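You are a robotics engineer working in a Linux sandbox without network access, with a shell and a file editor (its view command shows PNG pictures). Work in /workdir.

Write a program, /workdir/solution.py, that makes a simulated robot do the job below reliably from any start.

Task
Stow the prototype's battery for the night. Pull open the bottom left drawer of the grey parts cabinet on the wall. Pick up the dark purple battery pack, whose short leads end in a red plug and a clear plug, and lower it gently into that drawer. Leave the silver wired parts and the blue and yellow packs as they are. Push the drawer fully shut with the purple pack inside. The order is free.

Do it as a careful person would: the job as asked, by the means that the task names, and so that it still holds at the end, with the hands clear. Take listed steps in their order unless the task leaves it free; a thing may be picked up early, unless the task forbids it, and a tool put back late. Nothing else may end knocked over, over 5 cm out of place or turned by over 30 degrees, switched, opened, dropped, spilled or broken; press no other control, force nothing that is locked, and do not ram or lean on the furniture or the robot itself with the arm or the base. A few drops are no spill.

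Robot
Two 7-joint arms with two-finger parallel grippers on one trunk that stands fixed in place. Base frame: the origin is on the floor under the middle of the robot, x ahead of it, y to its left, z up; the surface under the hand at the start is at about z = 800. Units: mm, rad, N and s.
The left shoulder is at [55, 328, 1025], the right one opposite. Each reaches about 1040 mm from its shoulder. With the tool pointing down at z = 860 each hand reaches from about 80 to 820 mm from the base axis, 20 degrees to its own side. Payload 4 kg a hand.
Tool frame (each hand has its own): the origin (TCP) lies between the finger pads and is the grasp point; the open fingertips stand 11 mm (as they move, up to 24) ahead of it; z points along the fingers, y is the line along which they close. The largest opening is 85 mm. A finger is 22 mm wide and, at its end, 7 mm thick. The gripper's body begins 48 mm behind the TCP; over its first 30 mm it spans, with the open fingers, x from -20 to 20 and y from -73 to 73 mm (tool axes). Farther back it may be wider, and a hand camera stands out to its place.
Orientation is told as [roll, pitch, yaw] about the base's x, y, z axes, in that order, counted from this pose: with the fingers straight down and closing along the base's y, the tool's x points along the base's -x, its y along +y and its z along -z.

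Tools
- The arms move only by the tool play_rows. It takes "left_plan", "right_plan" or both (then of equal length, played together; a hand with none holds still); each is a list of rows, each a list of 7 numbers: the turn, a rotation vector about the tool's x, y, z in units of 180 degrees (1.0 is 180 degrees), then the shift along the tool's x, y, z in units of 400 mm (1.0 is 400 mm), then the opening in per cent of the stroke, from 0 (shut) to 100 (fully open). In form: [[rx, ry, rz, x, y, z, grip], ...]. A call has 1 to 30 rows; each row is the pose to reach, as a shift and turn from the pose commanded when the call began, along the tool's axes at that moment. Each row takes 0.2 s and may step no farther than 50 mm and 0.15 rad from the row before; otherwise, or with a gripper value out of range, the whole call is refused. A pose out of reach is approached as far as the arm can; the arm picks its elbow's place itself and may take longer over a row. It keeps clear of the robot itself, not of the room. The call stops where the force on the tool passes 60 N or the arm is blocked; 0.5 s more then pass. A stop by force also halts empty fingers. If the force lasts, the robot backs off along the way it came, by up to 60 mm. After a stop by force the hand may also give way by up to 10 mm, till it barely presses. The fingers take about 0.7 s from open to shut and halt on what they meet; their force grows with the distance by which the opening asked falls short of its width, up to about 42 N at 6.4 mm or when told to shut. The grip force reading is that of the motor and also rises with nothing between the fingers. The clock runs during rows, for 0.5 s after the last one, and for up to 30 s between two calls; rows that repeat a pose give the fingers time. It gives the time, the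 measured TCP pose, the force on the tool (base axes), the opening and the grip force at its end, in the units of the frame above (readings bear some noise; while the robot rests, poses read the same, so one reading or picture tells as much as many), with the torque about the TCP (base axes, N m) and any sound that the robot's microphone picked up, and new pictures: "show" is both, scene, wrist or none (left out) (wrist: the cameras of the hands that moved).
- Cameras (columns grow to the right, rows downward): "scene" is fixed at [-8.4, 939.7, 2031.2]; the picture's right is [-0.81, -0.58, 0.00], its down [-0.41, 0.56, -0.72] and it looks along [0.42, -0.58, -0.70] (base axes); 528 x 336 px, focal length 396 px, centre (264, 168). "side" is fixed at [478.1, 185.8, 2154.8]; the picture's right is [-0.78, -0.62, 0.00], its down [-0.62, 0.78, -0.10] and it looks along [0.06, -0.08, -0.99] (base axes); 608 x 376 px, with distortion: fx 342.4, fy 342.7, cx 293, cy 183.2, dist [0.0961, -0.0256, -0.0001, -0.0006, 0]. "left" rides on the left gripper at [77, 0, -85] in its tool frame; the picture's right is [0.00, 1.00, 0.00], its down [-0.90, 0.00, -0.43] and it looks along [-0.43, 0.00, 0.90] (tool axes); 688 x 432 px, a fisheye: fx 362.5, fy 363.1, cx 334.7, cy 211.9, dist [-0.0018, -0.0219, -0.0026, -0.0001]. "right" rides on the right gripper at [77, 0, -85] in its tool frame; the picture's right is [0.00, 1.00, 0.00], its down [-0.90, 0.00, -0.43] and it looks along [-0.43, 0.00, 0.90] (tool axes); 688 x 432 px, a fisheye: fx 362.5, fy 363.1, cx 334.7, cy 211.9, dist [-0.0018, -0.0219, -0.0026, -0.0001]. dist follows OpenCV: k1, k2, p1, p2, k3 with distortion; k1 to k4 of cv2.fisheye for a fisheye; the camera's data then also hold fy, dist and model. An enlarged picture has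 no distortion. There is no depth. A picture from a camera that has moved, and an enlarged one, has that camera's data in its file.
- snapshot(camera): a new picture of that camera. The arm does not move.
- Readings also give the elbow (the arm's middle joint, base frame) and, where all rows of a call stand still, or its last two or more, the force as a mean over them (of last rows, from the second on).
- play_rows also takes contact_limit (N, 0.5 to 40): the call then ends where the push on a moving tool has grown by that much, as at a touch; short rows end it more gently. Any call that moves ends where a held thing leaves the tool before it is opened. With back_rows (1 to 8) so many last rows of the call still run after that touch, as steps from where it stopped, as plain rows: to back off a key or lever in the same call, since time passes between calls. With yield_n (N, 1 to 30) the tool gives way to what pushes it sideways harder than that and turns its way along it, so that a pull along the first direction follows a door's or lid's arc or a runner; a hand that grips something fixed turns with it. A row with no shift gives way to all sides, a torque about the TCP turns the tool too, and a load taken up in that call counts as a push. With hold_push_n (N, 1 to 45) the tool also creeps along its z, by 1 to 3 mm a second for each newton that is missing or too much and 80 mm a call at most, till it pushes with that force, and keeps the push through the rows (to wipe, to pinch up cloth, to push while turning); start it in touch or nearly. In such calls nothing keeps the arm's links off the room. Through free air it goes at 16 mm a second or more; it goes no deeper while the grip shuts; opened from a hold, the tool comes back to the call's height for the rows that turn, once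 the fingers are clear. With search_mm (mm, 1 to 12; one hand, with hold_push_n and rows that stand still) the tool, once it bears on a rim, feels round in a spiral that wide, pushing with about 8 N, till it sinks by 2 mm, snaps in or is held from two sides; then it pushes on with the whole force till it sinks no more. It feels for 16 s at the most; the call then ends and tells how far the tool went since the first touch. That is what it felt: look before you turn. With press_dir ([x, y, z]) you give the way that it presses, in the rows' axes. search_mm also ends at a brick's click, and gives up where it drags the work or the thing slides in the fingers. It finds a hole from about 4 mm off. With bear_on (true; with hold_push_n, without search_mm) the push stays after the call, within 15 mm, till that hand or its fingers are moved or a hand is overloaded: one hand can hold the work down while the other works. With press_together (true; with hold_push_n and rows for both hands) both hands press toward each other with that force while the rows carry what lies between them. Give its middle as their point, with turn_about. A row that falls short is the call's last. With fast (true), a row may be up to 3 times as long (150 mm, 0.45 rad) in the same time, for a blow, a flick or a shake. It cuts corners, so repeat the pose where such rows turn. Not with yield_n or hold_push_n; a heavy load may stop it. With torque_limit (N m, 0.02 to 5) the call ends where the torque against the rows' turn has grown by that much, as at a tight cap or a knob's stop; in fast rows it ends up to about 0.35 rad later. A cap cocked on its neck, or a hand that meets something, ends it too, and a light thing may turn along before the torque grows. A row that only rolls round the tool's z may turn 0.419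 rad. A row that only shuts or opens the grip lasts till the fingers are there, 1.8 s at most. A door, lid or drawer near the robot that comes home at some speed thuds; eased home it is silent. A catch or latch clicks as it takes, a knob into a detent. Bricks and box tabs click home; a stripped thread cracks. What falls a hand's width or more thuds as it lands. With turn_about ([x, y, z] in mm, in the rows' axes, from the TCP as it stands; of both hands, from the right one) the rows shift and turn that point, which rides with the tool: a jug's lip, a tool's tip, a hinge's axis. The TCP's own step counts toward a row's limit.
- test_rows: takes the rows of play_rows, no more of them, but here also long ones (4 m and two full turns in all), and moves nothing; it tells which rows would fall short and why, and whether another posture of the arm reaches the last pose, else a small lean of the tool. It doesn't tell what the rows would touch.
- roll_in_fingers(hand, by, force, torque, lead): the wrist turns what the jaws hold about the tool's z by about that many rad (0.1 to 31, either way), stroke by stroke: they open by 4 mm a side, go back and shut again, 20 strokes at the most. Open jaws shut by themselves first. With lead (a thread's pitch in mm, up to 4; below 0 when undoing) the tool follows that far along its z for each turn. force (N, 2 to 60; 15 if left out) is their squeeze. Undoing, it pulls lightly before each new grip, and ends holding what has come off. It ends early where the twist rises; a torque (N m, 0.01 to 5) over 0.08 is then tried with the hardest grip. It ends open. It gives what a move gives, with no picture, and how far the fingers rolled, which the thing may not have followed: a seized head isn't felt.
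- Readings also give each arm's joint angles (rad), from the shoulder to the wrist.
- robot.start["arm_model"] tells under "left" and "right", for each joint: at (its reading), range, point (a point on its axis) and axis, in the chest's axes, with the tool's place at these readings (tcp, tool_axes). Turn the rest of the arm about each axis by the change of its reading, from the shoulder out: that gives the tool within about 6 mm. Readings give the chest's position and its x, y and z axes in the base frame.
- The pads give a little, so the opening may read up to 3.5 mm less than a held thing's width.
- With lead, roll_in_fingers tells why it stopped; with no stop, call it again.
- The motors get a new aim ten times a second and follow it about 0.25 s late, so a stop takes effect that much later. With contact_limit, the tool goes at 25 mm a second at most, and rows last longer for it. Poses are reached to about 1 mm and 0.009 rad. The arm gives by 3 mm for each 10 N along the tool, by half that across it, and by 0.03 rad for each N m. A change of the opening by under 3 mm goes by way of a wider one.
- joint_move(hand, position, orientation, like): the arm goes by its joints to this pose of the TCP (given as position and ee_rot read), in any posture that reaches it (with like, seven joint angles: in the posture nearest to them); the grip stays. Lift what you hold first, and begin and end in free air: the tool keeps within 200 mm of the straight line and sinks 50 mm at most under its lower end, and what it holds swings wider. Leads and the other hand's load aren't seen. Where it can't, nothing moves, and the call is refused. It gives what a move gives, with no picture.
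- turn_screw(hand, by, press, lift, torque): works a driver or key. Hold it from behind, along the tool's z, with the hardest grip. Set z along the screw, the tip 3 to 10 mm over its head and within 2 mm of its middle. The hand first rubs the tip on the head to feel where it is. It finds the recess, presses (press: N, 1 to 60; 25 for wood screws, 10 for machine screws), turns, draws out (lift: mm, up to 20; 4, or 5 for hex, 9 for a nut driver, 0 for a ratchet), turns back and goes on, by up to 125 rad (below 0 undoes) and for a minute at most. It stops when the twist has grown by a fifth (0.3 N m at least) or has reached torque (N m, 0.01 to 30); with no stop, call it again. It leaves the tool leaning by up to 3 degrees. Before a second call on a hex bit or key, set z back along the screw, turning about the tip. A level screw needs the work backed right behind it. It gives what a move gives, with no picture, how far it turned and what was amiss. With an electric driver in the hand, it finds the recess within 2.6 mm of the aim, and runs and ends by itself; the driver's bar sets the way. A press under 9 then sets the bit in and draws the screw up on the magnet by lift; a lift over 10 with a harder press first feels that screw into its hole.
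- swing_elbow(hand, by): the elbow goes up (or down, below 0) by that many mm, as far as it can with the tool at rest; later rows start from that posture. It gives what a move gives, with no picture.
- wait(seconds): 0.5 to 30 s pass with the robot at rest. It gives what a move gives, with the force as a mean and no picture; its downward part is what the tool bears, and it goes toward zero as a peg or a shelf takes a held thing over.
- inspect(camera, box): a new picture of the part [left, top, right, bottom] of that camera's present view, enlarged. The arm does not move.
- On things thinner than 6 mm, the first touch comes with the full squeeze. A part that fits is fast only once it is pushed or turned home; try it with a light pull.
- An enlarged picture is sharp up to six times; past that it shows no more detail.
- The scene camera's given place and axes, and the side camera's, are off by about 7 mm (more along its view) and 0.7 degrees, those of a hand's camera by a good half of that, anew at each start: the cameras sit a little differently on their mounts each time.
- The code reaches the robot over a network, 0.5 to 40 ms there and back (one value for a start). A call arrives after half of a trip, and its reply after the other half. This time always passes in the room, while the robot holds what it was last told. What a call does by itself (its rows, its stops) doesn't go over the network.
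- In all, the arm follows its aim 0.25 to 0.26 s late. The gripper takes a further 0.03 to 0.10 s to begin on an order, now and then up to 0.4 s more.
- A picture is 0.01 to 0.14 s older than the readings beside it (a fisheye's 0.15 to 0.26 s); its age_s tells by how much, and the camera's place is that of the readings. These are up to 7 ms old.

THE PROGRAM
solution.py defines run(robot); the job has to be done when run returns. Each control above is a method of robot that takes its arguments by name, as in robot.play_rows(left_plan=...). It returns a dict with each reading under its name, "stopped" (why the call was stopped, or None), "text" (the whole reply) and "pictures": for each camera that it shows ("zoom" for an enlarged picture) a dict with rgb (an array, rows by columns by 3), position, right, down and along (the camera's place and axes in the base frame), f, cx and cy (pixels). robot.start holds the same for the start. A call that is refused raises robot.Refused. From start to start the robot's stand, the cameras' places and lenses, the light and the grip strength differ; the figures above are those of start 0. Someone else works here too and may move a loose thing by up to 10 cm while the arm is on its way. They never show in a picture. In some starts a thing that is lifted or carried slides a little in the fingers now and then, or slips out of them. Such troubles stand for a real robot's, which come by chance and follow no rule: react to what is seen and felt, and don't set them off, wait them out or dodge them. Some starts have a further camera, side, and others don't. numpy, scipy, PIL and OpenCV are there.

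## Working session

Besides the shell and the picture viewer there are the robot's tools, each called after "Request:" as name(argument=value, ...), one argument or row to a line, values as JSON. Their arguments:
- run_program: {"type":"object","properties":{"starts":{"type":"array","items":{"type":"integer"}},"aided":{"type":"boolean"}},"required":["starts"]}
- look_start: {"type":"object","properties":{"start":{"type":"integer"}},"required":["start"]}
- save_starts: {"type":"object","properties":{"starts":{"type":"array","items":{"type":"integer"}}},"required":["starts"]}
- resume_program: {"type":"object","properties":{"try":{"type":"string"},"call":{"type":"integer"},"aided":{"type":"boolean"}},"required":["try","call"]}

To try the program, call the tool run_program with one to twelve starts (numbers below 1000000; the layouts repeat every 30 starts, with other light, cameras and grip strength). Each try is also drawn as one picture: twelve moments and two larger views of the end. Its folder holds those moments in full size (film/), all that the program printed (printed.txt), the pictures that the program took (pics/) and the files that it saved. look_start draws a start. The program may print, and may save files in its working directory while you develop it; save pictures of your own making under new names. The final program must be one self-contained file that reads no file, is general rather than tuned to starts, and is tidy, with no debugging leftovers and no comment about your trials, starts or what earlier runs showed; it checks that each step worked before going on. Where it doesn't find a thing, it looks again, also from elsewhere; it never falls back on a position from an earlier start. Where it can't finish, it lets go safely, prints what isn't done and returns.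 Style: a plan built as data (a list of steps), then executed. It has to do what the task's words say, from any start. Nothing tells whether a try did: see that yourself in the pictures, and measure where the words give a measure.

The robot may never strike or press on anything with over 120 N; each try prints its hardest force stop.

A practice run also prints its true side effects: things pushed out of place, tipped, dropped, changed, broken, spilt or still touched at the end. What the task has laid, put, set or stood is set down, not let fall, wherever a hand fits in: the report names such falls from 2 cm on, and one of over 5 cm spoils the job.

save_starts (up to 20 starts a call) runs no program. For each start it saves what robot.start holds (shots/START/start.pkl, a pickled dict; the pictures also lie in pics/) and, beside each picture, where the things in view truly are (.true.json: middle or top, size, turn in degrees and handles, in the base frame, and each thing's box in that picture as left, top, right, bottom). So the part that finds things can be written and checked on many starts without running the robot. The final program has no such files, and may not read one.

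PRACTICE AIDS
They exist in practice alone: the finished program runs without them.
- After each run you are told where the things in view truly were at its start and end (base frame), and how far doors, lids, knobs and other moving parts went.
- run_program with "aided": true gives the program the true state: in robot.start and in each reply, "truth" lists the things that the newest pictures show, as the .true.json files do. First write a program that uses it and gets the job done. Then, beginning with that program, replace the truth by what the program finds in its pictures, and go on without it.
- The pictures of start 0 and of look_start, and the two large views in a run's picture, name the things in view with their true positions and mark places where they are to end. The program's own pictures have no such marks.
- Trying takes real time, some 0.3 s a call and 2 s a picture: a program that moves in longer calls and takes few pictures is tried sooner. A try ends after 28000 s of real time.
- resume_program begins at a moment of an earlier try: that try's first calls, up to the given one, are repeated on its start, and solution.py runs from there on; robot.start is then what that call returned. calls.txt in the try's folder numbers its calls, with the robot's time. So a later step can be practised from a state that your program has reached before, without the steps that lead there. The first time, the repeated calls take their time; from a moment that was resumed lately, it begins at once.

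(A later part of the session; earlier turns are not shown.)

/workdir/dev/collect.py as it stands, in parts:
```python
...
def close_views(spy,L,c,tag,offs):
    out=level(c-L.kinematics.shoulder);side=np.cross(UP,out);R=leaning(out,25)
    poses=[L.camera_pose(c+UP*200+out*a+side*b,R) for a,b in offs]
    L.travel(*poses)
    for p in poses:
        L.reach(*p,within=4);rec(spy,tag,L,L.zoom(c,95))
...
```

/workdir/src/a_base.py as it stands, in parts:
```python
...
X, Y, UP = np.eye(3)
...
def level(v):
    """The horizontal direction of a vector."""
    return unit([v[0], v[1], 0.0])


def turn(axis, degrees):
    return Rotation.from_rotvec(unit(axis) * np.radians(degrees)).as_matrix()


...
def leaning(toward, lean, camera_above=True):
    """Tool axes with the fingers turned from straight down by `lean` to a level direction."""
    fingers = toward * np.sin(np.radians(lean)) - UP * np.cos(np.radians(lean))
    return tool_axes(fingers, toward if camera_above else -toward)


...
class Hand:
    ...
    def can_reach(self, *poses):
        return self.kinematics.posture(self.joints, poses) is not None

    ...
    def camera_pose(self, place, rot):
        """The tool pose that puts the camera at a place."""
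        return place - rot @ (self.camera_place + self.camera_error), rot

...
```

```bash
cd /workdir && ls && ls dev src runs && cat src/a_base.py
```

```text
dev
pics
runs
shots
solution.py
src
start0
view
dev:
cam.py
collect.py
kin.py
lib.py
m.py
model.py
mont.py
t1.py
t2.py
t3.py

runs:
003_start0
004_start0
005_start0
006_start0
007_start0
008_start0
009_start2

src:
a_base.py
"""Stow the purple battery pack in the bottom left drawer of the parts cabinet.

The right hand pinches the drawer's tab, pulls the drawer out, steadies it and pushes it home.
The left hand moves the pack. Only the pack's ends are free on the prototype, and the gripper is
too wide to reach the drawer's floor with a flat pack, so the pack is first stood on its narrow
side on a clear patch of the bench and gripped anew. With its plugs it is longer than the
drawer's opening, so it goes in nose first.

Lengths are in mm and angles in degrees unless said otherwise; places are in the base frame.
"""
from dataclasses import dataclass
from typing import Callable, Optional

import cv2
import numpy as np
from scipy import ndimage, optimize
from scipy.spatial.transform import Rotation

X, Y, UP = np.eye(3)
BENCH_Z = 800.0

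# The pack.
PACK_LENGTH, PACK_WIDTH, PACK_THICKNESS = 63.0, 28.0, 16.0
CLEAR_PLUG_REACH = 83.0         # from the pack's middle to the tip of the clear plug

# A drawer, measured from the middle of its front at the height of its tab.
DRAWER_TRAVEL = 125.0
DRAWER_WALL = 3.0
DRAWER_INSIDE = (145.0, 83.0)
DRAWER_FLOOR, DRAWER_RIM = -32.0, 26.0
LABEL_SIZE = (59.0, 18.0)

# The hand.
STROKE = 85.0
FINGER_HALF_WIDTH = 11.0
TOOL_DOWN = np.diag([-1.0, 1.0, -1.0])


class StepFailed(Exception):
    """A step of the plan did not do what it should."""


# ---------------------------------------------------------------------------- geometry

def unit(v):
    return np.asarray(v, float) / np.linalg.norm(v)


def level(v):
    """The horizontal direction of a vector."""
    return unit([v[0], v[1], 0.0])


def turn(axis, degrees):
    return Rotation.from_rotvec(unit(axis) * np.radians(degrees)).as_matrix()


def heading(degrees):
    return turn(UP, degrees) @ X


def tool_axes(fingers, camera_side):
    """Tool axes whose z runs along `fingers`, with the camera towards `camera_side`."""
    z = unit(fingers)
    y = unit(np.cross(z, camera_side))
    return np.column_stack([np.cross(y, z), y, z])


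def leaning(toward, lean, camera_above=True):
    """Tool axes with the fingers turned from straight down by `lean` to a level direction."""
    fingers = toward * np.sin(np.radians(lean)) - UP * np.cos(np.radians(lean))
    return tool_axes(fingers, toward if camera_above else -toward)


def angle_between(a, b):
    """The angle between two sets of axes."""
    return np.degrees(Rotation.from_matrix(a.T @ b).magnitude())


def tip_lead(width):
    """How far the fingertips stand ahead of the TCP; they swing forward as they shut."""
    return np.interp(width, [0, 28, 45, 63, 85], [24, 24, 22, 18, 11])


def grid(*ranges):
    """All combinations of the given values, one to a row."""
    return np.stack(np.meshgrid(*ranges, indexing="ij"), -1).reshape(-1, len(ranges))


# ---------------------------------------------------------------------------- pictures

class View:
    """A picture with its camera; `shift` corrects the camera's given place."""

    def __init__(self, picture, shift):
        self.rgb = np.asarray(picture["rgb"], np.float32)
        self.position = np.asarray(picture["position"], float) + shift
        self.axes = np.column_stack([picture[k] for k in ("right", "down", "along")])
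        self.focal = np.array([picture["f"], picture.get("fy", picture["f"])])
        self.centre = np.array([picture["cx"], picture["cy"]])
        self.fisheye = picture["dist"] if picture.get("model") == "fisheye" else None

    def project(self, points):
        local = (np.asarray(points) - self.position) @ self.axes
        if self.fisheye is None:
            scale = 1 / np.maximum(local[..., 2], 1e-3)
        else:
            radius = np.hypot(local[..., 0], local[..., 1]) + 1e-9
            angle = np.arctan2(radius, local[..., 2])
            scale = angle * np.polyval([*self.fisheye[::-1], 1], angle ** 2) / radius
        return self.centre + self.focal * local[..., :2] * scale[..., None]

    def sample(self, points, image=None, outside=np.nan):
        """The picture's values (or those of a map made from it) at a 2-D array of places."""
        pixels = self.project(points).astype(np.float32)
        return cv2.remap(self.rgb if image is None else image, pixels[..., 0], pixels[..., 1],
                         cv2.INTER_LINEAR, borderValue=(outside,) * 3)


# ---------------------------------------------------------------------------- arms

class Kinematics:
    """One arm's joints, used to choose postures that keep well inside their ranges."""

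    def __init__(self, start, name):
        model = start["arm_model"][name]
        chest, origin = np.array(start["chest axes"]).T, np.array(start["chest position"])
        self.zero = np.array(model["at"])
        self.low, self.high = np.array(model["range"]).T
        self.points = np.array(model["point"]) @ chest.T + origin
        self.axes = np.array([unit(chest @ axis) for axis in model["axis"]])
        self.tcp = chest @ model["tcp"] + origin
        self.tool = Rotation.from_matrix(chest @ np.array(model["tool_axes"]).T).as_matrix()
        self.shoulder = self.points[1]

    def forward(self, q):
        """For rows of joint angles: the TCPs, tool axes, joint places and joint axes."""
        rot, shift = np.tile(np.eye(3), (len(q), 1, 1)), np.zeros((len(q), 3))
        points, axes = [], []
        for point, axis, angle in zip(self.points, self.axes, (q - self.zero).T):
            points.append(rot @ point + shift)
            axes.append(rot @ axis)
            rot = rot @ Rotation.from_rotvec(np.outer(angle, axis)).as_matrix()
            shift = points[-1] - rot @ point
        return rot @ self.tcp + shift, rot @ self.tool, np.stack(points, 1), np.stack(axes, 1)

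    def inverse(self, pos, rot, q, rounds=50):
        """Moves rows of joint angles to a pose; also tells which of them got there."""
        margin = np.array([0.2, 0.2, 0.2, 0.1, 0.2, 0.1, 0.2])
        for _ in range(rounds):
            tcp, tool, points, axes = self.forward(q)
            error = np.hstack([(pos - tcp) / 300,
                               Rotation.from_matrix(rot @ tool.transpose(0, 2, 1)).as_rotvec()])
            jac = np.concatenate([np.cross(axes, tcp[:, None] - points) / 300, axes], 2)
            gram = jac.transpose(0, 2, 1) @ jac + 0.003 * np.eye(6)
            step = (jac @ np.linalg.solve(gram, error[..., None]))[..., 0]
            step /= np.maximum(1, np.abs(step).max(1, keepdims=True) / 0.4)
            q = np.clip(q + step, self.low + margin, self.high - margin)
        return q, np.linalg.norm(error, axis=1) < 0.004

    def posture(self, now, poses):
        """The handiest joint angles at the first pose from which the others follow, or None."""
        pos, rot = poses[0]
        out = level(pos - 300 * rot[:, 2] - self.shoulder)
        facing = np.arctan2(out[1], out[0]) * self.axes[0, 2]
        seeds = [[facing + 0.7 * swing * self.axes[0, 2] * -self.axes[2, 2], 0.8, swing, 1.4, *wrist]
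                 for swing in (-0.9, 0, 0.9) for wrist in grid([-1.2, 1.2], [-1, 1], [-2, 0, 2])]
        first, good = self.inverse(pos, rot, np.array([now] + seeds))
        first = q = first[good]
        strain = np.zeros(len(q))
        for pos, rot in poses:
            if len(q) == 0:
                return None
            q, good = self.inverse(pos, rot, q, rounds=20)
            elbow_sag = np.maximum(0, self.shoulder[2] + 230 - self.forward(q)[2][:, 3, 2])
            near_limit = np.maximum(0, np.abs(q[:, ::2]) - 2.3).sum(1)
            strain = np.maximum(strain, elbow_sag / 25 + 4 * near_limit)
            first, q, strain = first[good], q[good], strain[good]
        if len(q) == 0:
            return None
        cost = strain + np.linalg.norm(first - now, axis=1) + np.abs(first[:, [0, 2]]).sum(1) / 2
        return first[np.argmin(cost + np.array([self.detour(now, f) for f in first]) / 50)]

    def detour(self, q0, q1):
        """How far the TCP strays from the straight line as the joints go from q0 to q1."""
        share = np.linspace(0, 1, 9)[:, None]
        tcp = self.forward(q0 + share * (q1 - q0))[0]
        return np.linalg.norm(tcp - (tcp[0] + share * (tcp[-1] - tcp[0])), axis=1).max()


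class Hand:
    """One arm with its gripper and camera."""

    def __init__(self, robot, name):
        self.robot, self.name = robot, name
        self.kinematics = Kinematics(robot.start, name)
        self.asked_width = STROKE
        self._read(robot.start)
        self.home = self.pos, self.rot
        self.lens = robot.start["pictures"][name]
        given = View(self.lens, 0)
        self.camera_place = self.rot.T @ (given.position - self.pos)
        self.camera_axes = self.rot.T @ given.axes
        self.camera_error = np.zeros(3)

    def _read(self, reply):
        self.pos = np.array(reply[self.name + "_position"], float)
        self.rot = Rotation.from_euler("xyz", reply[self.name + "_ee_rot"]).as_matrix() @ TOOL_DOWN
        self.joints = np.array(reply[self.name + "_joint angles"], float)
        self.width = reply[self.name + "_gripper_width"]
        self.force = np.array(reply[self.name + "_ft_force"], float)

    def _play(self, rows, **options):
        grip = 100 * self.asked_width / STROKE
        plan = [[float(v) for v in (*row, grip)] for row in rows]
        reply = self.robot.play_rows(**{self.name + "_plan": plan}, **options)
        self._read(reply)
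        return reply["stopped"]

    def move(self, pos, rot=None, step=35.0, **options):
        """Goes in a straight line, `step` a row. Returns why it was stopped, if it was."""
        rot = self.rot if rot is None else rot
        while True:
            spin = Rotation.from_matrix(self.rot.T @ rot).as_rotvec()
            shift = self.rot.T @ (pos - self.pos)
            count = int(max(np.linalg.norm(shift) / step, np.linalg.norm(spin) / 0.12)) + 1
            whole = np.concatenate([spin / np.pi, shift / 400])
            rows = [whole * k / count for k in range(1, min(count, 28) + 1)]
            stopped = self._play(rows + rows[-1:] * 2, **options)
            if stopped or count <= 28:
                return stopped

    def reach(self, pos, rot=None, step=35.0, within=1.5, **options):
        """A straight move that has to arrive."""
        rot = self.rot if rot is None else rot
        for _ in range(3):
            stopped = self.move(pos, rot, step, **options)
            if stopped:
                raise StepFailed(f"the {self.name} hand was {stopped}")
            if np.linalg.norm(pos - self.pos) < within and angle_between(rot, self.rot) < 1:
                return
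        if np.linalg.norm(pos - self.pos) > within + 3 or angle_between(rot, self.rot) > 3:
            raise StepFailed(f"the {self.name} hand cannot reach {np.round(pos)}")

    def can_reach(self, *poses):
        return self.kinematics.posture(self.joints, poses) is not None

    def travel(self, *poses):
        """Goes through free air to the first pose, in a posture that suits the others too."""
        posture = self.kinematics.posture(self.joints, poses)
        pos, rot = poses[0]
        if posture is None:
            raise StepFailed(f"the {self.name} hand has no posture for {np.round(pos)}")
        orientation = Rotation.from_matrix(rot @ TOOL_DOWN.T).as_euler("xyz")
        reply = self.robot.joint_move(hand=self.name, position=[float(v) for v in pos],
                                      orientation=orientation.tolist(), like=posture.tolist())
        self._read(reply)
        if reply["stopped"]:
            raise StepFailed(f"the {self.name} hand was {reply['stopped']}")

    def set_fingers(self, width):
        self.asked_width = float(np.clip(width, 0, STROKE))
        self._play([np.zeros(6)] * 4)

    def camera_pose(self, place, rot):
        """The tool pose that puts the camera at a place."""
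        return place - rot @ (self.camera_place + self.camera_error), rot

    def look(self):
        picture = self.robot.snapshot(camera=self.name)["pictures"][self.name]
        return View(picture, self.rot @ self.camera_error)

    def zoom(self, point, radius):
        """An enlarged picture of a ball around a point."""
        wide = View({**self.lens, "position": self.pos + self.rot @ self.camera_place,
                     **dict(zip(("right", "down", "along"), (self.rot @ self.camera_axes).T))},
                    self.rot @ self.camera_error)
        size = np.array(wide.rgb.shape[1::-1])
        half = min(wide.focal[0] * np.arctan2(radius, np.linalg.norm(point - wide.position)),
                   size.min() / 2 - 1)
        middle = np.clip(wide.project(point), half, size - half)
        box = [int(v) for v in (*(middle - half), *(middle + half))]
        picture = self.robot.inspect(camera=self.name, box=box)["pictures"]["zoom"]
        return View(picture, self.rot @ self.camera_error)
```

```bash
cd /workdir && cat dev/collect.py && cat dev/t3.py && cat dev/m.py && cat dev/cam.py
```

```text
import pickle
LOG=[]
class Spy:
    def __init__(s,r): s.r=r;s.start=r.start;s.Refused=r.Refused;s.truth={};s.note(r.start);s.tag='';s.n=0
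    def note(s,o):
        s.fresh={t['name']:t for t in o.get('truth',[]) or []};s.truth.update(s.fresh)
    def __getattr__(s,k):
        f=getattr(s.r,k)
        def g(**kw):
            o=f(**kw);s.n+=1
            if o.get('pictures'): s.note(o)
            if o.get('stopped'): print(f'   [{s.n}] stopped:',o['stopped'][:110])
            for l in o['text'].split('\n'):
                if not l.startswith(('left_','right_','time','chest','left joints','right joints','stopped')) and k not in('inspect','snapshot'): print(f'   [{s.n}]',l[:200])
            return o
        return g
def rec(spy,tag,h,v):
    d=dict(v.__dict__);d['rgb']=cv2.imencode('.png',v.rgb.astype('u1'))[1].tobytes()
    LOG.append(dict(tag=tag,hand=h.name,pos=h.pos,rot=h.rot,width=h.width,view=d,truth=dict(spy.fresh),camera_error=h.camera_error))
    pickle.dump(LOG,open('log.pkl','wb'))
def tp(spy):
    return [(n[:9],t.get('centre'),t.get('yaw'),t.get('tilt'),t.get('now')) for n,t in spy.fresh.items() if n in('purple battery pack','red battery plug','clear balance plug','bottom left parts cabinet drawer')]
def close_views(spy,L,c,tag,offs):
    out=level(c-L.kinematics.shoulder);side=np.cross(UP,out);R=leaning(out,25)
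    poses=[L.camera_pose(c+UP*200+out*a+side*b,R) for a,b in offs]
    L.travel(*poses)
    for p in poses:
        L.reach(*p,within=4);rec(spy,tag,L,L.zoom(c,95))
def run(robot):
    spy=Spy(robot);L=Hand(spy,'left');A=Hand(spy,'right');np.set_printoptions(precision=1,suppress=True)
    rec(spy,'start',L,L.look());rec(spy,'start',A,A.look())
    R=leaning(X,65,False)
    ps=[A.camera_pose(np.array([430,y,1100.]),R) for y in(-130,-50)]
    A.travel(*ps)
    for p in ps: A.reach(*p,within=4);rec(spy,'wall',A,A.look())
    tab=np.array([881,76,1104.]);inn=X;left=Y
    Rl=tool_axes(turn(UP,-10)@inn,-left);Rh=tool_axes(turn(UP,45)@inn,-left)
    ps=[A.camera_pose(tab-inn*210+left*y,Rl) for y in(-110,-10)]
    grip=tab-inn*8-left*6-Rh[:,2]*24
    A.travel((ps[0][0]-inn*100,Rl),*ps,(grip-inn*30,Rh),(grip,Rh),(grip-inn*125,Rh))
    for p in ps: A.reach(*p,within=4);rec(spy,'tab',A,A.zoom(tab,90))
    A.asked_width=25
    A.reach(grip-inn*35,Rh);print(A.joints)
    print('touch',A.move(grip+inn*8,Rh,step=3,contact_limit=3),A.pos-grip,A.force)
    A.reach(A.pos-inn*2.5,Rh,within=1)
    A.set_fingers(0);shut=A.pos.copy();print('pinch',A.width,A.force)
    A.move(shut-inn*110,step=8,contact_limit=8);print(A.pos-shut,A.force)
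    A.move(shut-inn*135,step=3,contact_limit=5);print(A.pos-shut,A.force,A.joints)
    # survey
    for x,y in ((560,300),(560,620)):
        c=np.array([x,y,1200.]);R=leaning(X,25)
        L.travel(L.camera_pose(c,R));L.move(L.pos);rec(spy,'survey',L,L.look())
    c=np.array(spy.truth['purple battery pack']['centre']);print(tp(spy))
    close_views(spy,L,c+[3,-4,-10],'cradle',[(0,0),(-60,0),(0,70),(50,0),(0,-70)])
    t=spy.truth['purple battery pack'];c=np.array(t['centre']);print(tp(spy))
    a=heading(t['yaw']);a=a*np.sign(a@(np.array(spy.truth['red battery plug']['centre'])-c));l=np.cross(a,UP)
    Rp=leaning(-l,38,False);z=Rp[:,2];tcp=c+UP*2+l*1-z*18
    L.travel((tcp-z*50+UP*50,Rp),(tcp-z*35,Rp),(tcp,Rp))
    L.reach(tcp-z*35,Rp);rec(spy,'pregrip',L,L.look());print(tp(spy))
    L.move(tcp,Rp,step=5,contact_limit=4);L.set_fingers(0);print('grip',L.width,L.force,L.pos-tcp,L.joints)
    off=L.rot.T@(c-L.pos);rec(spy,'held1',L,L.look())
    L.move(L.pos+UP*40,step=10);L.move(L.pos+UP*50);rec(spy,'held1up',L,L.look());print(tp(spy),L.width,L.rot.T@(np.array(spy.truth['purple battery pack']['centre'])-L.pos)-off)
    if L.width<50: return
    a2=heading(180);Rs=np.column_stack([a2,UP,np.cross(UP,a2)])@np.column_stack([a,l,UP]).T@Rp
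    spot=np.array([380,400,814.]);down=spot-Rs@off
    L.travel((down+UP*100,Rs),(down,Rs));print(L.joints)
    L.move(down+UP*15,Rs);rec(spy,'held1down',L,L.look());print(tp(spy),L.width,L.rot.T@(np.array(spy.truth['purple battery pack']['centre'])-L.pos)-off)
    if L.width<50: return
    L.move(down-UP*8,Rs,step=2,contact_limit=2);print(L.pos-down)
    L.set_fingers(85);L.move(L.pos-Rs[:,2]*40+UP*10,step=12);L.move(L.pos+UP*70)
    close_views(spy,L,spot,'edge',[(0,0),(0,70),(0,-70),(50,0)])
    t=spy.truth['purple battery pack'];c=np.array(t['centre']);print(tp(spy))
    a=heading(t['yaw']);a=a*np.sign(a@(np.array(spy.truth['red battery plug']['centre'])-c))
    Rg=leaning(a,59);tcp=c-a*8+UP*2+Rg[:,0]*11-Rg[:,2]*24
    L.asked_width=45
    L.travel((tcp-Rg[:,2]*20+UP*80,Rg),(tcp,Rg));L.reach(tcp-Rg[:,2]*15+UP*35,Rg);rec(spy,'pregrip2',L,L.look())
    L.move(tcp,Rg,step=6,contact_limit=3);L.set_fingers(0);print('grip',L.width,L.force,L.pos-tcp,L.joints)
    off=L.rot.T@(c-L.pos);rec(spy,'held2',L,L.look())
    L.move(L.pos+UP*100,step=20);rec(spy,'held2up',L,L.look());print(tp(spy),L.width,L.rot.T@(np.array(spy.truth['purple battery pack']['centre'])-L.pos)-off)
    if L.width<10: return
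    RP=leaning(inn,41);end=tab+inn*(-125+3+83+3)+UP*(-32+23)
    at=lambda dx,dz: end+inn*dx+UP*dz-RP@off
    L.travel((at(-230,90)+left*100,RP),(at(-60,80),RP),(at(0,20),RP),(at(0,0),RP));print(L.joints)
    L.reach(at(-60,80),RP);rec(spy,'held2drawer',L,L.look());print(tp(spy),L.width,L.rot.T@(np.array(spy.truth['purple battery pack']['centre'])-L.pos)-off)
    rec(spy,'side',A,A.zoom(L.pos+L.rot@off,90))
    if L.width<10: return
    for dx,dz in ((-45,42),(-20,30),(0,24),(0,-5)):
        L.move(at(dx,dz),RP,step=4,contact_limit=2.5);rec(spy,'insert',A,A.zoom(L.pos+L.rot@off,90));print(dx,dz,L.pos-at(dx,dz),L.force,tp(spy))
    L.set_fingers(21);rec(spy,'released',A,A.zoom(end,90));print(tp(spy))
    L.move(L.pos+UP*45-inn*15,step=10);L.asked_width=85;L.move(at(-70,100),RP);rec(spy,'stowed',L,L.zoom(end,110));print(tp(spy))
    L.move(at(-230,100)+left*150)
    A.move(shut-inn*12,step=8,contact_limit=6);print(A.pos-shut,A.force)
    A.move(shut+inn*8,step=2,contact_limit=5);print(A.pos-shut,A.force)
    A.set_fingers(25);A.move(A.pos-inn*40,step=10);A.move(*ps[1]);rec(spy,'shut',A,A.zoom(tab,90));print(tp(spy))
exec(open('/workdir/dev/lib.py').read());exec(open('/workdir/dev/cam.py').read())
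from scipy import ndimage, optimize
np.set_printoptions(precision=2,suppress=True,linewidth=170)
def outline():
    # point, outward direction (tool axes), for the +y finger
    P=[];N=[]
    for x in np.linspace(-6,6,7): P.append([x,42.5,11]);N.append([0,0,1])
    for z in np.linspace(-22,4,12): P.append([-11,42.5,z]);N.append([-1,0,0])
    for y in np.linspace(43.5,48.5,5): P.append([10,y,9.9]);N.append([.6,0,.8])
    for z in np.linspace(-1,5,3): P.append([11,50,z]);N.append([0,1,0])
    P=np.array(P);N=np.array(N,float);m=[1,-1,1]
    return np.vstack([P,P*m]),np.vstack([N,N*m])
def calib(c,p,R):
    g=np.log(cv2.GaussianBlur(c['rgb'].astype('f4').mean(2),(0,0),0.7)+15)
    P,N=outline()
    def score(D,w):
        D=np.atleast_2d(D)[:,None]
        v=[]
        for s in (w,-w):
            uv=project(c,p+(P+s*N-D)@R.T)
            v.append(ndimage.map_coordinates(g,[uv[...,1],uv[...,0]],order=1,mode='nearest'))
        return np.tanh((v[0]-v[1])/0.8).mean(1)
    G=np.stack(np.meshgrid(*[np.arange(-10,10.1,1)]*3),-1).reshape(-1,3)
    d=G[score(G,1.5).argmax()]
    for st in (0.4,0.15):
        G=d+st*np.stack(np.meshgrid(*[np.arange(-4,5)]*3),-1).reshape(-1,3);s=score(G,0.7);d=G[s.argmax()]
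    return d,s.max()
ims=[];DD=[]
for s in range(30):
  for h in ('left','right'):
    d=pickle.load(open(f'shots/{s}/start.pkl','rb'));c=d['pictures'][h]
    p=np.array(d[h+'_position']);R=rpy2R(d[h+'_ee_rot'])
    D,sc=calib(c,p,R);tot=R.T@(c['position']-p)+D;DD.append(np.r_[tot,sc])
    if s<4:
        im=(255*(c['rgb'][:,:,::-1]/255)**0.6).astype('u1');k=2.2;im=cv2.resize(im,None,fx=k,fy=k,interpolation=cv2.INTER_CUBIC)
        for u in project(c,p+(outline()[0]-D)@R.T): cv2.circle(im,tuple(((u+.5)*k-.5).round().astype(int).tolist()),1,(0,0,255),-1)
        ims.append(im[int(250*k):int(405*k),int(130*k):int(540*k)])
DD=np.array(DD);print(DD.reshape(30,8)[:14]);print(DD.mean(0),DD.std(0),DD[:,3].min())
cv2.imwrite('view/a.png',np.vstack([np.hstack(ims[i:i+2]) for i in (0,2,6)]))
import sys,cv2,numpy as np
# m.py out cols h files...
out,cols,h=sys.argv[1],int(sys.argv[2]),int(sys.argv[3])
ims=[]
for f in sys.argv[4:]:
    im=cv2.imread(f)
    if im is None: continue
    im=cv2.resize(im,(int(im.shape[1]*h/im.shape[0]),h),interpolation=cv2.INTER_AREA if im.shape[0]>h else cv2.INTER_CUBIC)
    t='/'.join(f.split('/')[-3:]).replace('/pics','').replace('.png','')
    cv2.putText(im,t,(4,14),0,0.45,(0,255,255),1);ims.append(im)
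rows=[np.hstack(ims[i:i+cols]) for i in range(0,len(ims),cols)]
W=max(r.shape[1] for r in rows)
cv2.imwrite(out,np.vstack([np.pad(r,((0,0),(0,W-r.shape[1]),(0,0))) for r in rows]))
def project(c,X):
    d=np.asarray(X,float)-c['position'];x=d@c['right'];y=d@c['down'];z=d@c['along']
    if c.get('model')=='fisheye':
        r=np.hypot(x,y)+1e-9;t=np.arctan2(r,z);k=c['dist'];t2=t*t
        s=t*(1+t2*(k[0]+t2*(k[1]+t2*(k[2]+t2*k[3]))))/r;u,v=x*s,y*s
    else:
        u,v=x/z,y/z
        if c.get('model')=='radial':
            k=c['dist'];r2=u*u+v*v;s=1+r2*(k[0]+r2*(k[1]+r2*k[4]))
            u,v=u*s+2*k[2]*u*v+k[3]*(r2+2*u*u),v*s+k[2]*(r2+2*v*v)+2*k[3]*u*v
    return np.stack([c['cx']+c['f']*u,c['cy']+c.get('fy',c['f'])*v],-1)
def loadpic(f):
    import json
    c=json.load(open(f.replace('.png','.json')))
    c={k:(np.array(v) if isinstance(v,list) else v) for k,v in c.items()}
    c['rgb']=cv2.imread(f)[:,:,::-1].copy();return c
```

View /workdir/start0/pics/000_scene.png

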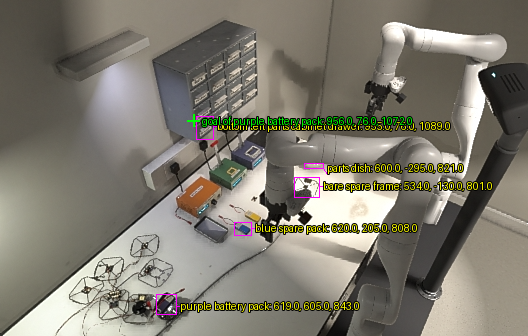

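```bash
cd /workdir && cat runs/009_start2/printed.txt | head -50; ls runs/009_start2 runs/009_start2/pics; cat runs/009_start2/calls.txt | head -60; cat dev/lib.py | head -40; nproc; free -g
```

```text
[ 0.2  0.9 -0.1  1.4  0.7 -0.8 -2.1]
   [14] stopped: stopped in row 15 (right hand): the force on the tool changed by as much as was asked; the commanded pose now 
touch stopped in row 15 (right hand): the force on the tool changed by as much as was asked; the commanded pose now lies on the row's line, as far along as the tool got [ 0.1  0.3 -0.7] [-0.7 -0.5  0.1]
pinch 3.1 [-0.3 -0.5  2. ]
[-109.4    0.1    0. ] [0.2 0.3 3. ]
   [19] stopped: stopped in row 8 (right hand): the force on the tool changed by as much as was asked; the commanded pose now l
[-124.9    0.2    0.1] [ 0.8 -0.1  2.7] [ 0.3  0.7 -0.1  1.7  0.5 -0.9 -1.8]
[('bottom le', [830.0, 76.0, 1089.0], None, None, 124.8), ('purple ba', [619.0, 605.0, 843.0], -88.0, 0, None), ('clear bal', [616.0, 676.0, 848.0], -151.0, 86, None)]
[('bottom le', [830.0, 76.0, 1089.0], None, None, 124.8), ('purple ba', [619.0, 605.0, 843.0], -88.0, 0, None), ('red batte', [608.0, 541.0, 846.0], 162.0, 82, None)]
[('bottom le', [830.0, 76.0, 1089.0], None, None, 124.8), ('purple ba', [619.0, 605.0, 843.0], -88.0, 0, None), ('red batte', [608.0, 541.0, 846.0], 162.0, 82, None), ('clear bal', [616.0, 676.0, 848.0], -151.0, 86, None)]
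grip 62.4 [-0.1 -0.8  3.2] [0.2 0.9 1.9] [-0.2  0.7  0.7  1.9 -1.6  0.8 -1.2]
[('bottom le', [830.0, 76.0, 1089.0], None, None, 124.8), ('purple ba', [619.0, 605.0, 930.0], -88.0, 1, None), ('red batte', [621.0, 540.0, 932.0], 170.0, 80, None), ('clear bal', [615.0, 676.0, 937.0], -151.0, 85, None)] 62.4 [-0.7  1.1  1. ]
[ 1.2  0.7  1.   2.1  0.3  0.9 -2.1]
[('bottom le', [830.0, 76.0, 1089.0], None, None, 124.8), ('purple ba', [381.0, 401.0, 825.0], -180.0, 89, None), ('red batte', [316.0, 398.0, 829.0], 5.0, 103, None), ('clear bal', [452.0, 396.0, 826.0], 179.0, 64, None)] 62.4 [-2.8  1.1  2.9]
   [49] stopped: stopped in row 8 (left hand): the force on the tool changed by as much as was asked; the commanded pose now li
[-0.5  1.2  3.8]
Traceback (most recent call last):
  File "solution.py", line 356, in run
    close_views(spy,L,spot,'edge',[(0,0),(0,70),(0,-70),(50,0)])
    ~~~~~~~~~~~^^^^^^^^^^^^^^^^^^^^^^^^^^^^^^^^^^^^^^^^^^^^^^^^^
  File "solution.py", line 311, in close_views
    L.travel(*poses)
    ~~~~~~~~^^^^^^^^
  File "solution.py", line 253, in travel
    raise StepFailed(f"the {self.name} hand has no posture for {np.round(pos)}")
<run_path>.StepFailed: the left hand has no posture for [346. 392. 905.]
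runs/009_start2:
calls.txt
film
film.png
log.pkl
pics
printed.txt
solution.py

runs/009_start2/pics:
000_left.json
000_left.png
000_right.json
000_right.png
000_scene.json
000_scene.png
000_side.json
000_side.png
001_left.json
001_left.png
002_right.json
002_right.png
006_right.json
006_right.png
008_right.json
008_right.png
012_zoom.json
012_zoom.png
014_zoom.json
014_zoom.png
028_left.json
028_left.png
032_left.json
032_left.png
036_zoom.json
036_zoom.png
038_zoom.json
038_zoom.png
040_zoom.json
040_zoom.png
042_zoom.json
042_zoom.png
045_zoom.json
045_zoom.png
049_left.json
049_left.png
053_left.json
053_left.png
056_left.json
056_left.png
060_left.json
060_left.png
1 0.1 s snapshot
2 0.2 s snapshot
3 5.2 s joint_move
4 6.4 s play_rows
5 6.4 s snapshot
6 7.9 s play_rows
7 8.0 s snapshot
8 16.8 s joint_move
9 18.3 s play_rows
10 18.3 s inspect
11 19.9 s play_rows
12 19.9 s inspect
13 23.2 s play_rows
14 26.7 s play_rows
15 27.8 s play_rows
16 28.9 s play_rows
17 30.6 s play_rows
18 36.0 s play_rows
19 38.0 s play_rows
20 45.9 s joint_move
21 47.0 s play_rows
22 47.0 s snapshot
23 51.0 s joint_move
24 52.1 s play_rows
25 52.2 s snapshot
26 55.0 s joint_move
27 56.1 s play_rows
28 56.1 s inspect
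29 57.5 s play_rows
30 57.5 s inspect
31 59.1 s play_rows
32 59.1 s inspect
33 60.7 s play_rows
34 60.7 s inspect
35 62.3 s play_rows
36 62.4 s inspect
37 68.5 s joint_move
38 69.8 s play_rows
39 69.8 s snapshot
40 72.4 s play_rows
41 74.2 s play_rows
42 74.2 s snapshot
43 76.2 s play_rows
44 77.5 s play_rows
45 77.5 s snapshot
46 83.3 s joint_move
47 84.8 s play_rows
48 84.8 s snapshot
49 87.1 s play_rows
50 88.6 s play_rows
51 90.3 s play_rows
52 91.8 s play_rows
import numpy as np, cv2, pickle, time
from scipy.spatial.transform import Rotation as Rot
R0=np.diag([-1.,1.,-1.])
def rpy2R(r): return Rot.from_euler('xyz',r).as_matrix()@R0
def R2rpy(R): return Rot.from_matrix(R@R0.T).as_euler('xyz')
class Arm:
    def __init__(s,robot,hand):
        s.r=robot;s.h=hand;s.last=robot.start
        s.p=np.array(robot.start[hand+'_position'],float);s.R=rpy2R(robot.start[hand+'_ee_rot']);s.g=100
    def rows(s,p,R,g,step=45,astep=0.14):
        rv=Rot.from_matrix(s.R.T@R).as_rotvec();d=s.R.T@(np.array(p,float)-s.p)
        n=int(max(1,np.ceil(np.linalg.norm(d)/step),np.ceil(np.linalg.norm(rv)/astep)))
        return [list(rv*k/n/np.pi)+list(d*k/n/400)+[g] for k in range(1,n+1)]
    def move(s,p=None,R=None,g=None,step=45,astep=0.14,hold=0,**kw):
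        p=s.p if p is None else np.array(p,float);R=s.R if R is None else R;g=s.g if g is None else g
        while True:
            rows=s.rows(p,R,g,step,astep)
            rows+= [rows[-1]]*hold
            part=rows[:30]
            o=s.r.play_rows(**{s.h+'_plan':[[float(x) for x in r] for r in part]},**kw)
            s.last=o;s.g=g
            if o['stopped']:
                s.sync();print('STOP',o['stopped']);return o
            l=np.array(part[-1]);s.p=s.p+s.R@l[3:6]*400;s.R=s.R@Rot.from_rotvec(l[:3]*np.pi).as_matrix()
            if len(rows)<=30:return o
    def sync(s):
        s.p=np.array(s.last[s.h+'_position'],float);s.R=rpy2R(s.last[s.h+'_ee_rot'])
    def jm(s,p,R,like=None):
        kw={} if like is None else dict(like=like)
        s.last=s.r.joint_move(hand=s.h,position=[float(x) for x in p],orientation=[float(x) for x in R2rpy(R)],**kw)
        s.p=np.array(p,float);s.R=R;return s.last
    def rep(s,t=''):
        o=s.last;h=s.h
        print(t,o['time'],o[h+'_position'],o[h+'_ee_rot'],'F',o[h+'_ft_force'],'T',o[h+'_torque'],'w',o[h+'_gripper_width'],o[h+'_grip_force'],'q',o[h+'_joint angles'],'el',o[h+'_elbow'],o['stopped'])
def Ry(t): return Rot.from_euler('y',t,degrees=True).as_matrix()
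def Rz(t): return Rot.from_euler('z',t,degrees=True).as_matrix()
def Rx(t): return Rot.from_euler('x',t,degrees=True).as_matrix()
def jm(a,K,p,R,q):
    q=K.ik(np.array(p,float),R,q)
    o=a.jm(p,R,[float(x) for x in q]);a.rep('jm');return o
2
               total        used        free      shared  buff/cache   available
Mem:               3           0           3           0           0           3
Swap:              0           0           0
```

```bash
cd /workdir && python - <<'E'
s=open('dev/collect.py').read()
s=s.replace('''def close_views(spy,L,c,tag,offs):
    out=level(c-L.kinematics.shoulder);side=np.cross(UP,out);R=leaning(out,25)
    poses=[L.camera_pose(c+UP*200+out*a+side*b,R) for a,b in offs]
''','''def close_views(spy,L,c,tag,offs,first=None):
    for d in (0,30,-30,60,-60,90,-90,130,-130,180):
        out=turn(UP,d)@(level(c-L.kinematics.shoulder) if first is None else first);side=np.cross(UP,out);R=leaning(out,25)
        poses=[L.camera_pose(c+UP*200+out*a+side*b,R) for a,b in offs]
        if L.can_reach(*poses): break
    print('views',d)
''').replace("close_views(spy,L,spot,'edge',[(0,0),(0,70),(0,-70),(50,0)])","close_views(spy,L,spot,'edge',[(0,0),(0,70),(0,-70),(50,0)],a2)")
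open('dev/collect.py','w').write(s)
E
cat src/a_base.py dev/collect.py > solution.py
```

```text
(no output)
```

Request:
run_program(
  starts=[2],
  aided=true,
)

```text
start 2: the program crashed; ended at 103 s after 62 calls; force stops 0; side effects: cabinet drawer1 is still touched; picture: runs/010_start2/film.png
truly, at the start (base frame, mm): bottom left parts cabinet drawer middle [955.0, 76.0, 1089.0], slid to 0.0 (shut 0.0, open 125.0); purple battery pack middle [619.0, 605.0, 843.0], turned -88.0 degrees; bottom left parts cabinet drawer inside top [956.0, 76.0, 1072.0], turned -90.0 degrees; parts dish middle [600.0, -295.0, 821.0], turned -90.0 degrees; bare spare frame middle [534.0, -130.0, 801.0], turned -20.0 degrees; red battery plug middle [608.0, 541.0, 846.0], turned 162.0 degrees; blue spare pack middle [620.0, 205.0, 808.0], turned 0.0 degrees
truly, at the end (base frame, mm): bottom left parts cabinet drawer middle [830.0, 76.0, 1089.0], slid to 124.8 (shut 0.0, open 125.0); purple battery pack middle [381.0, 399.0, 814.0], turned -179.0 degrees; bottom left parts cabinet drawer inside top [832.0, 76.0, 1072.0], turned -90.0 degrees; black sleeved pack cable middle [414.0, 409.0, 827.0]; red battery plug middle [316.0, 396.0, 822.0], turned 11.0 degrees; black pack lead middle [373.0, 392.0, 808.0]; red pack lead middle [373.0, 391.0, 807.0]; red balance lead middle [426.0, 398.0, 810.0]; black balance lead middle [427.0, 399.0, 809.0]; black balance lead middle [427.0, 399.0, 807.0]; black balance lead middle [428.0, 400.0, 805.0]; clear balance plug middle [452.0, 394.0, 814.0], turned 180.0 degrees; spare distance sensor middle [904.0, -21.0, 1074.0], turned -90.0 degrees; third left parts cabinet drawer middle [955.0, 76.0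, 1162.0], slid to 0.0 (shut 0.0, open 125.0); bottom second parts cabinet drawer middle [955.0, -21.0, 1089.0], slid to 0.0 (shut 0.0, open 125.0); sensor tester press arm middle [896.0, 15.0, 936.0], turned to 100.0 degrees (shut 0.0, open 100.0)
truly, parts that move: bottom left parts cabinet drawer slides from 0 (shut) to 125 (open) mm: 0 at the start, 0 to 124.8 on the way, 124.8 at the end; programmer start key slides from 0 (shut) to 2 (open) mm: -0 at the start, -0 to -0 on the way, -0 at the end; programmer press arm turns from 0 (shut) to 100 (open) degrees: 100 at the start, 100 to 100 on the way, 100 at the end; third third parts cabinet drawer slides from 0 (shut) to 125 (open) mm: 0 at the start, 0 to 0 on the way, 0 at the end; bottom third parts cabinet drawer slides from 0 (shut) to 125 (open) mm: 0 at the start, 0 to 0 on the way, 0 at the end; third right parts cabinet drawer slides from 0 (shut) to 125 (open) mm: 0 at the start, 0 to 0 on the way, 0 at the end; sensor tester start key slides from 0 (shut) to 2 (open) mm: -0 at the start, -0 to -0 on the way, -0 at the end; bottom right parts cabinet drawer slides from 0 (shut) to 125 (open) mm: 0 at the start, 0 to 0 on the way, 0 at the end
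.4 -0.   0.4] [-1.4  0.8 -0.7]
pinch 2.8 [0.6 0.5 1.1]
[-109.6    0.2   -0.1] [ 0.5 -1.   2.4]
   [20] stopped: stopped in row 8 (right hand): the force on the tool changed by as much as was asked; the commanded pose now l
[-124.8   -0.1    0.1] [ 1.2 -1.1  1.9] [ 0.5  0.7  0.2  1.7  0.5 -1.  -2. ]
[('bottom le', [830.0, 76.0, 1089.0], None, None, 124.8), ('purple ba', [619.0, 605.0, 843.0], -88.0, 0, None), ('clear bal', [616.0, 676.0, 848.0], -151.0, 86, None)]
views 0
[('bottom le', [830.0, 76.0, 1089.0], None, None, 124.8), ('purple ba', [619.0, 605.0, 843.0], -88.0, 0, None), ('red batte', [608.0, 541.0, 846.0], 162.0, 82, None)]
[('bottom le', [830.0, 76.0, 1089.0], None, None, 124.8), ('purple ba', [619.0, 605.0, 843.0], -88.0, 0, None), ('red batte', [608.0, 541.0, 846.0], 162.0, 82, None), ('clear bal', [616.0, 676.0, 848.0], -151.0, 86, None)]
grip 62.8 [-1.1 -0.5  3. ] [ 0.9 -0.1  1.6] [-0.2  0.7  0.7  1.9 -1.6  0.8 -1.2]
[('bottom le', [830.0, 76.0, 1089.0], None, None, 124.8), ('purple ba', [621.0, 605.0, 931.0], -88.0, 0, None), ('red batte', [618.0, 546.0, 928.0], 158.0, 71, None), ('clear bal', [618.0, 676.0, 936.0], -151.0, 86, None)] 62.8 [-1.2  0.4  0.9]
[ 1.2  0.7  1.   2.1  0.3  0.9 -2.1]
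[('bottom le', [830.0, 76.0, 1089.0], None, None, 124.8), ('purple ba', [379.0, 402.0, 827.0], -180.0, 90, None), ('red batte', [313.0, 399.0, 824.0], 13.0, 98, None), ('clear bal', [450.0, 396.0, 828.0], 179.0, 64, None)] 62.9 [-0.2  0.   0.7]
   [50] stopped: stopped in row 9 (left hand): the force on the tool changed by as much as was asked; the commanded pose now li
[ 0.5 -0.8  1.3]
views 0
[('bottom le', [830.0, 76.0, 1089.0], None, None, 124.8), ('purple ba', [381.0, 399.0, 814.0], -179.0, 90, None), ('red batte', [316.0, 396.0, 822.0], 11.0, 105, None), ('clear bal', [452.0, 394.0, 814.0], 180.0, 64, None)]
Traceback (most recent call last):
  File "solution.py", line 364, in run
    L.travel((tcp-Rg[:,2]*20+UP*80,Rg),(tcp,Rg));L.reach(tcp-Rg[:,2]*15+UP*35,Rg);rec(spy,'pregrip2',L,L.look())
    ~~~~~~~~^^^^^^^^^^^^^^^^^^^^^^^^^^^^^^^^^^^^
  File "solution.py", line 253, in travel
    raise StepFailed(f"the {self.name} hand has no posture for {np.round(pos)}")
<run_path>.StepFailed: the left hand has no posture for [421. 400. 928.]
```

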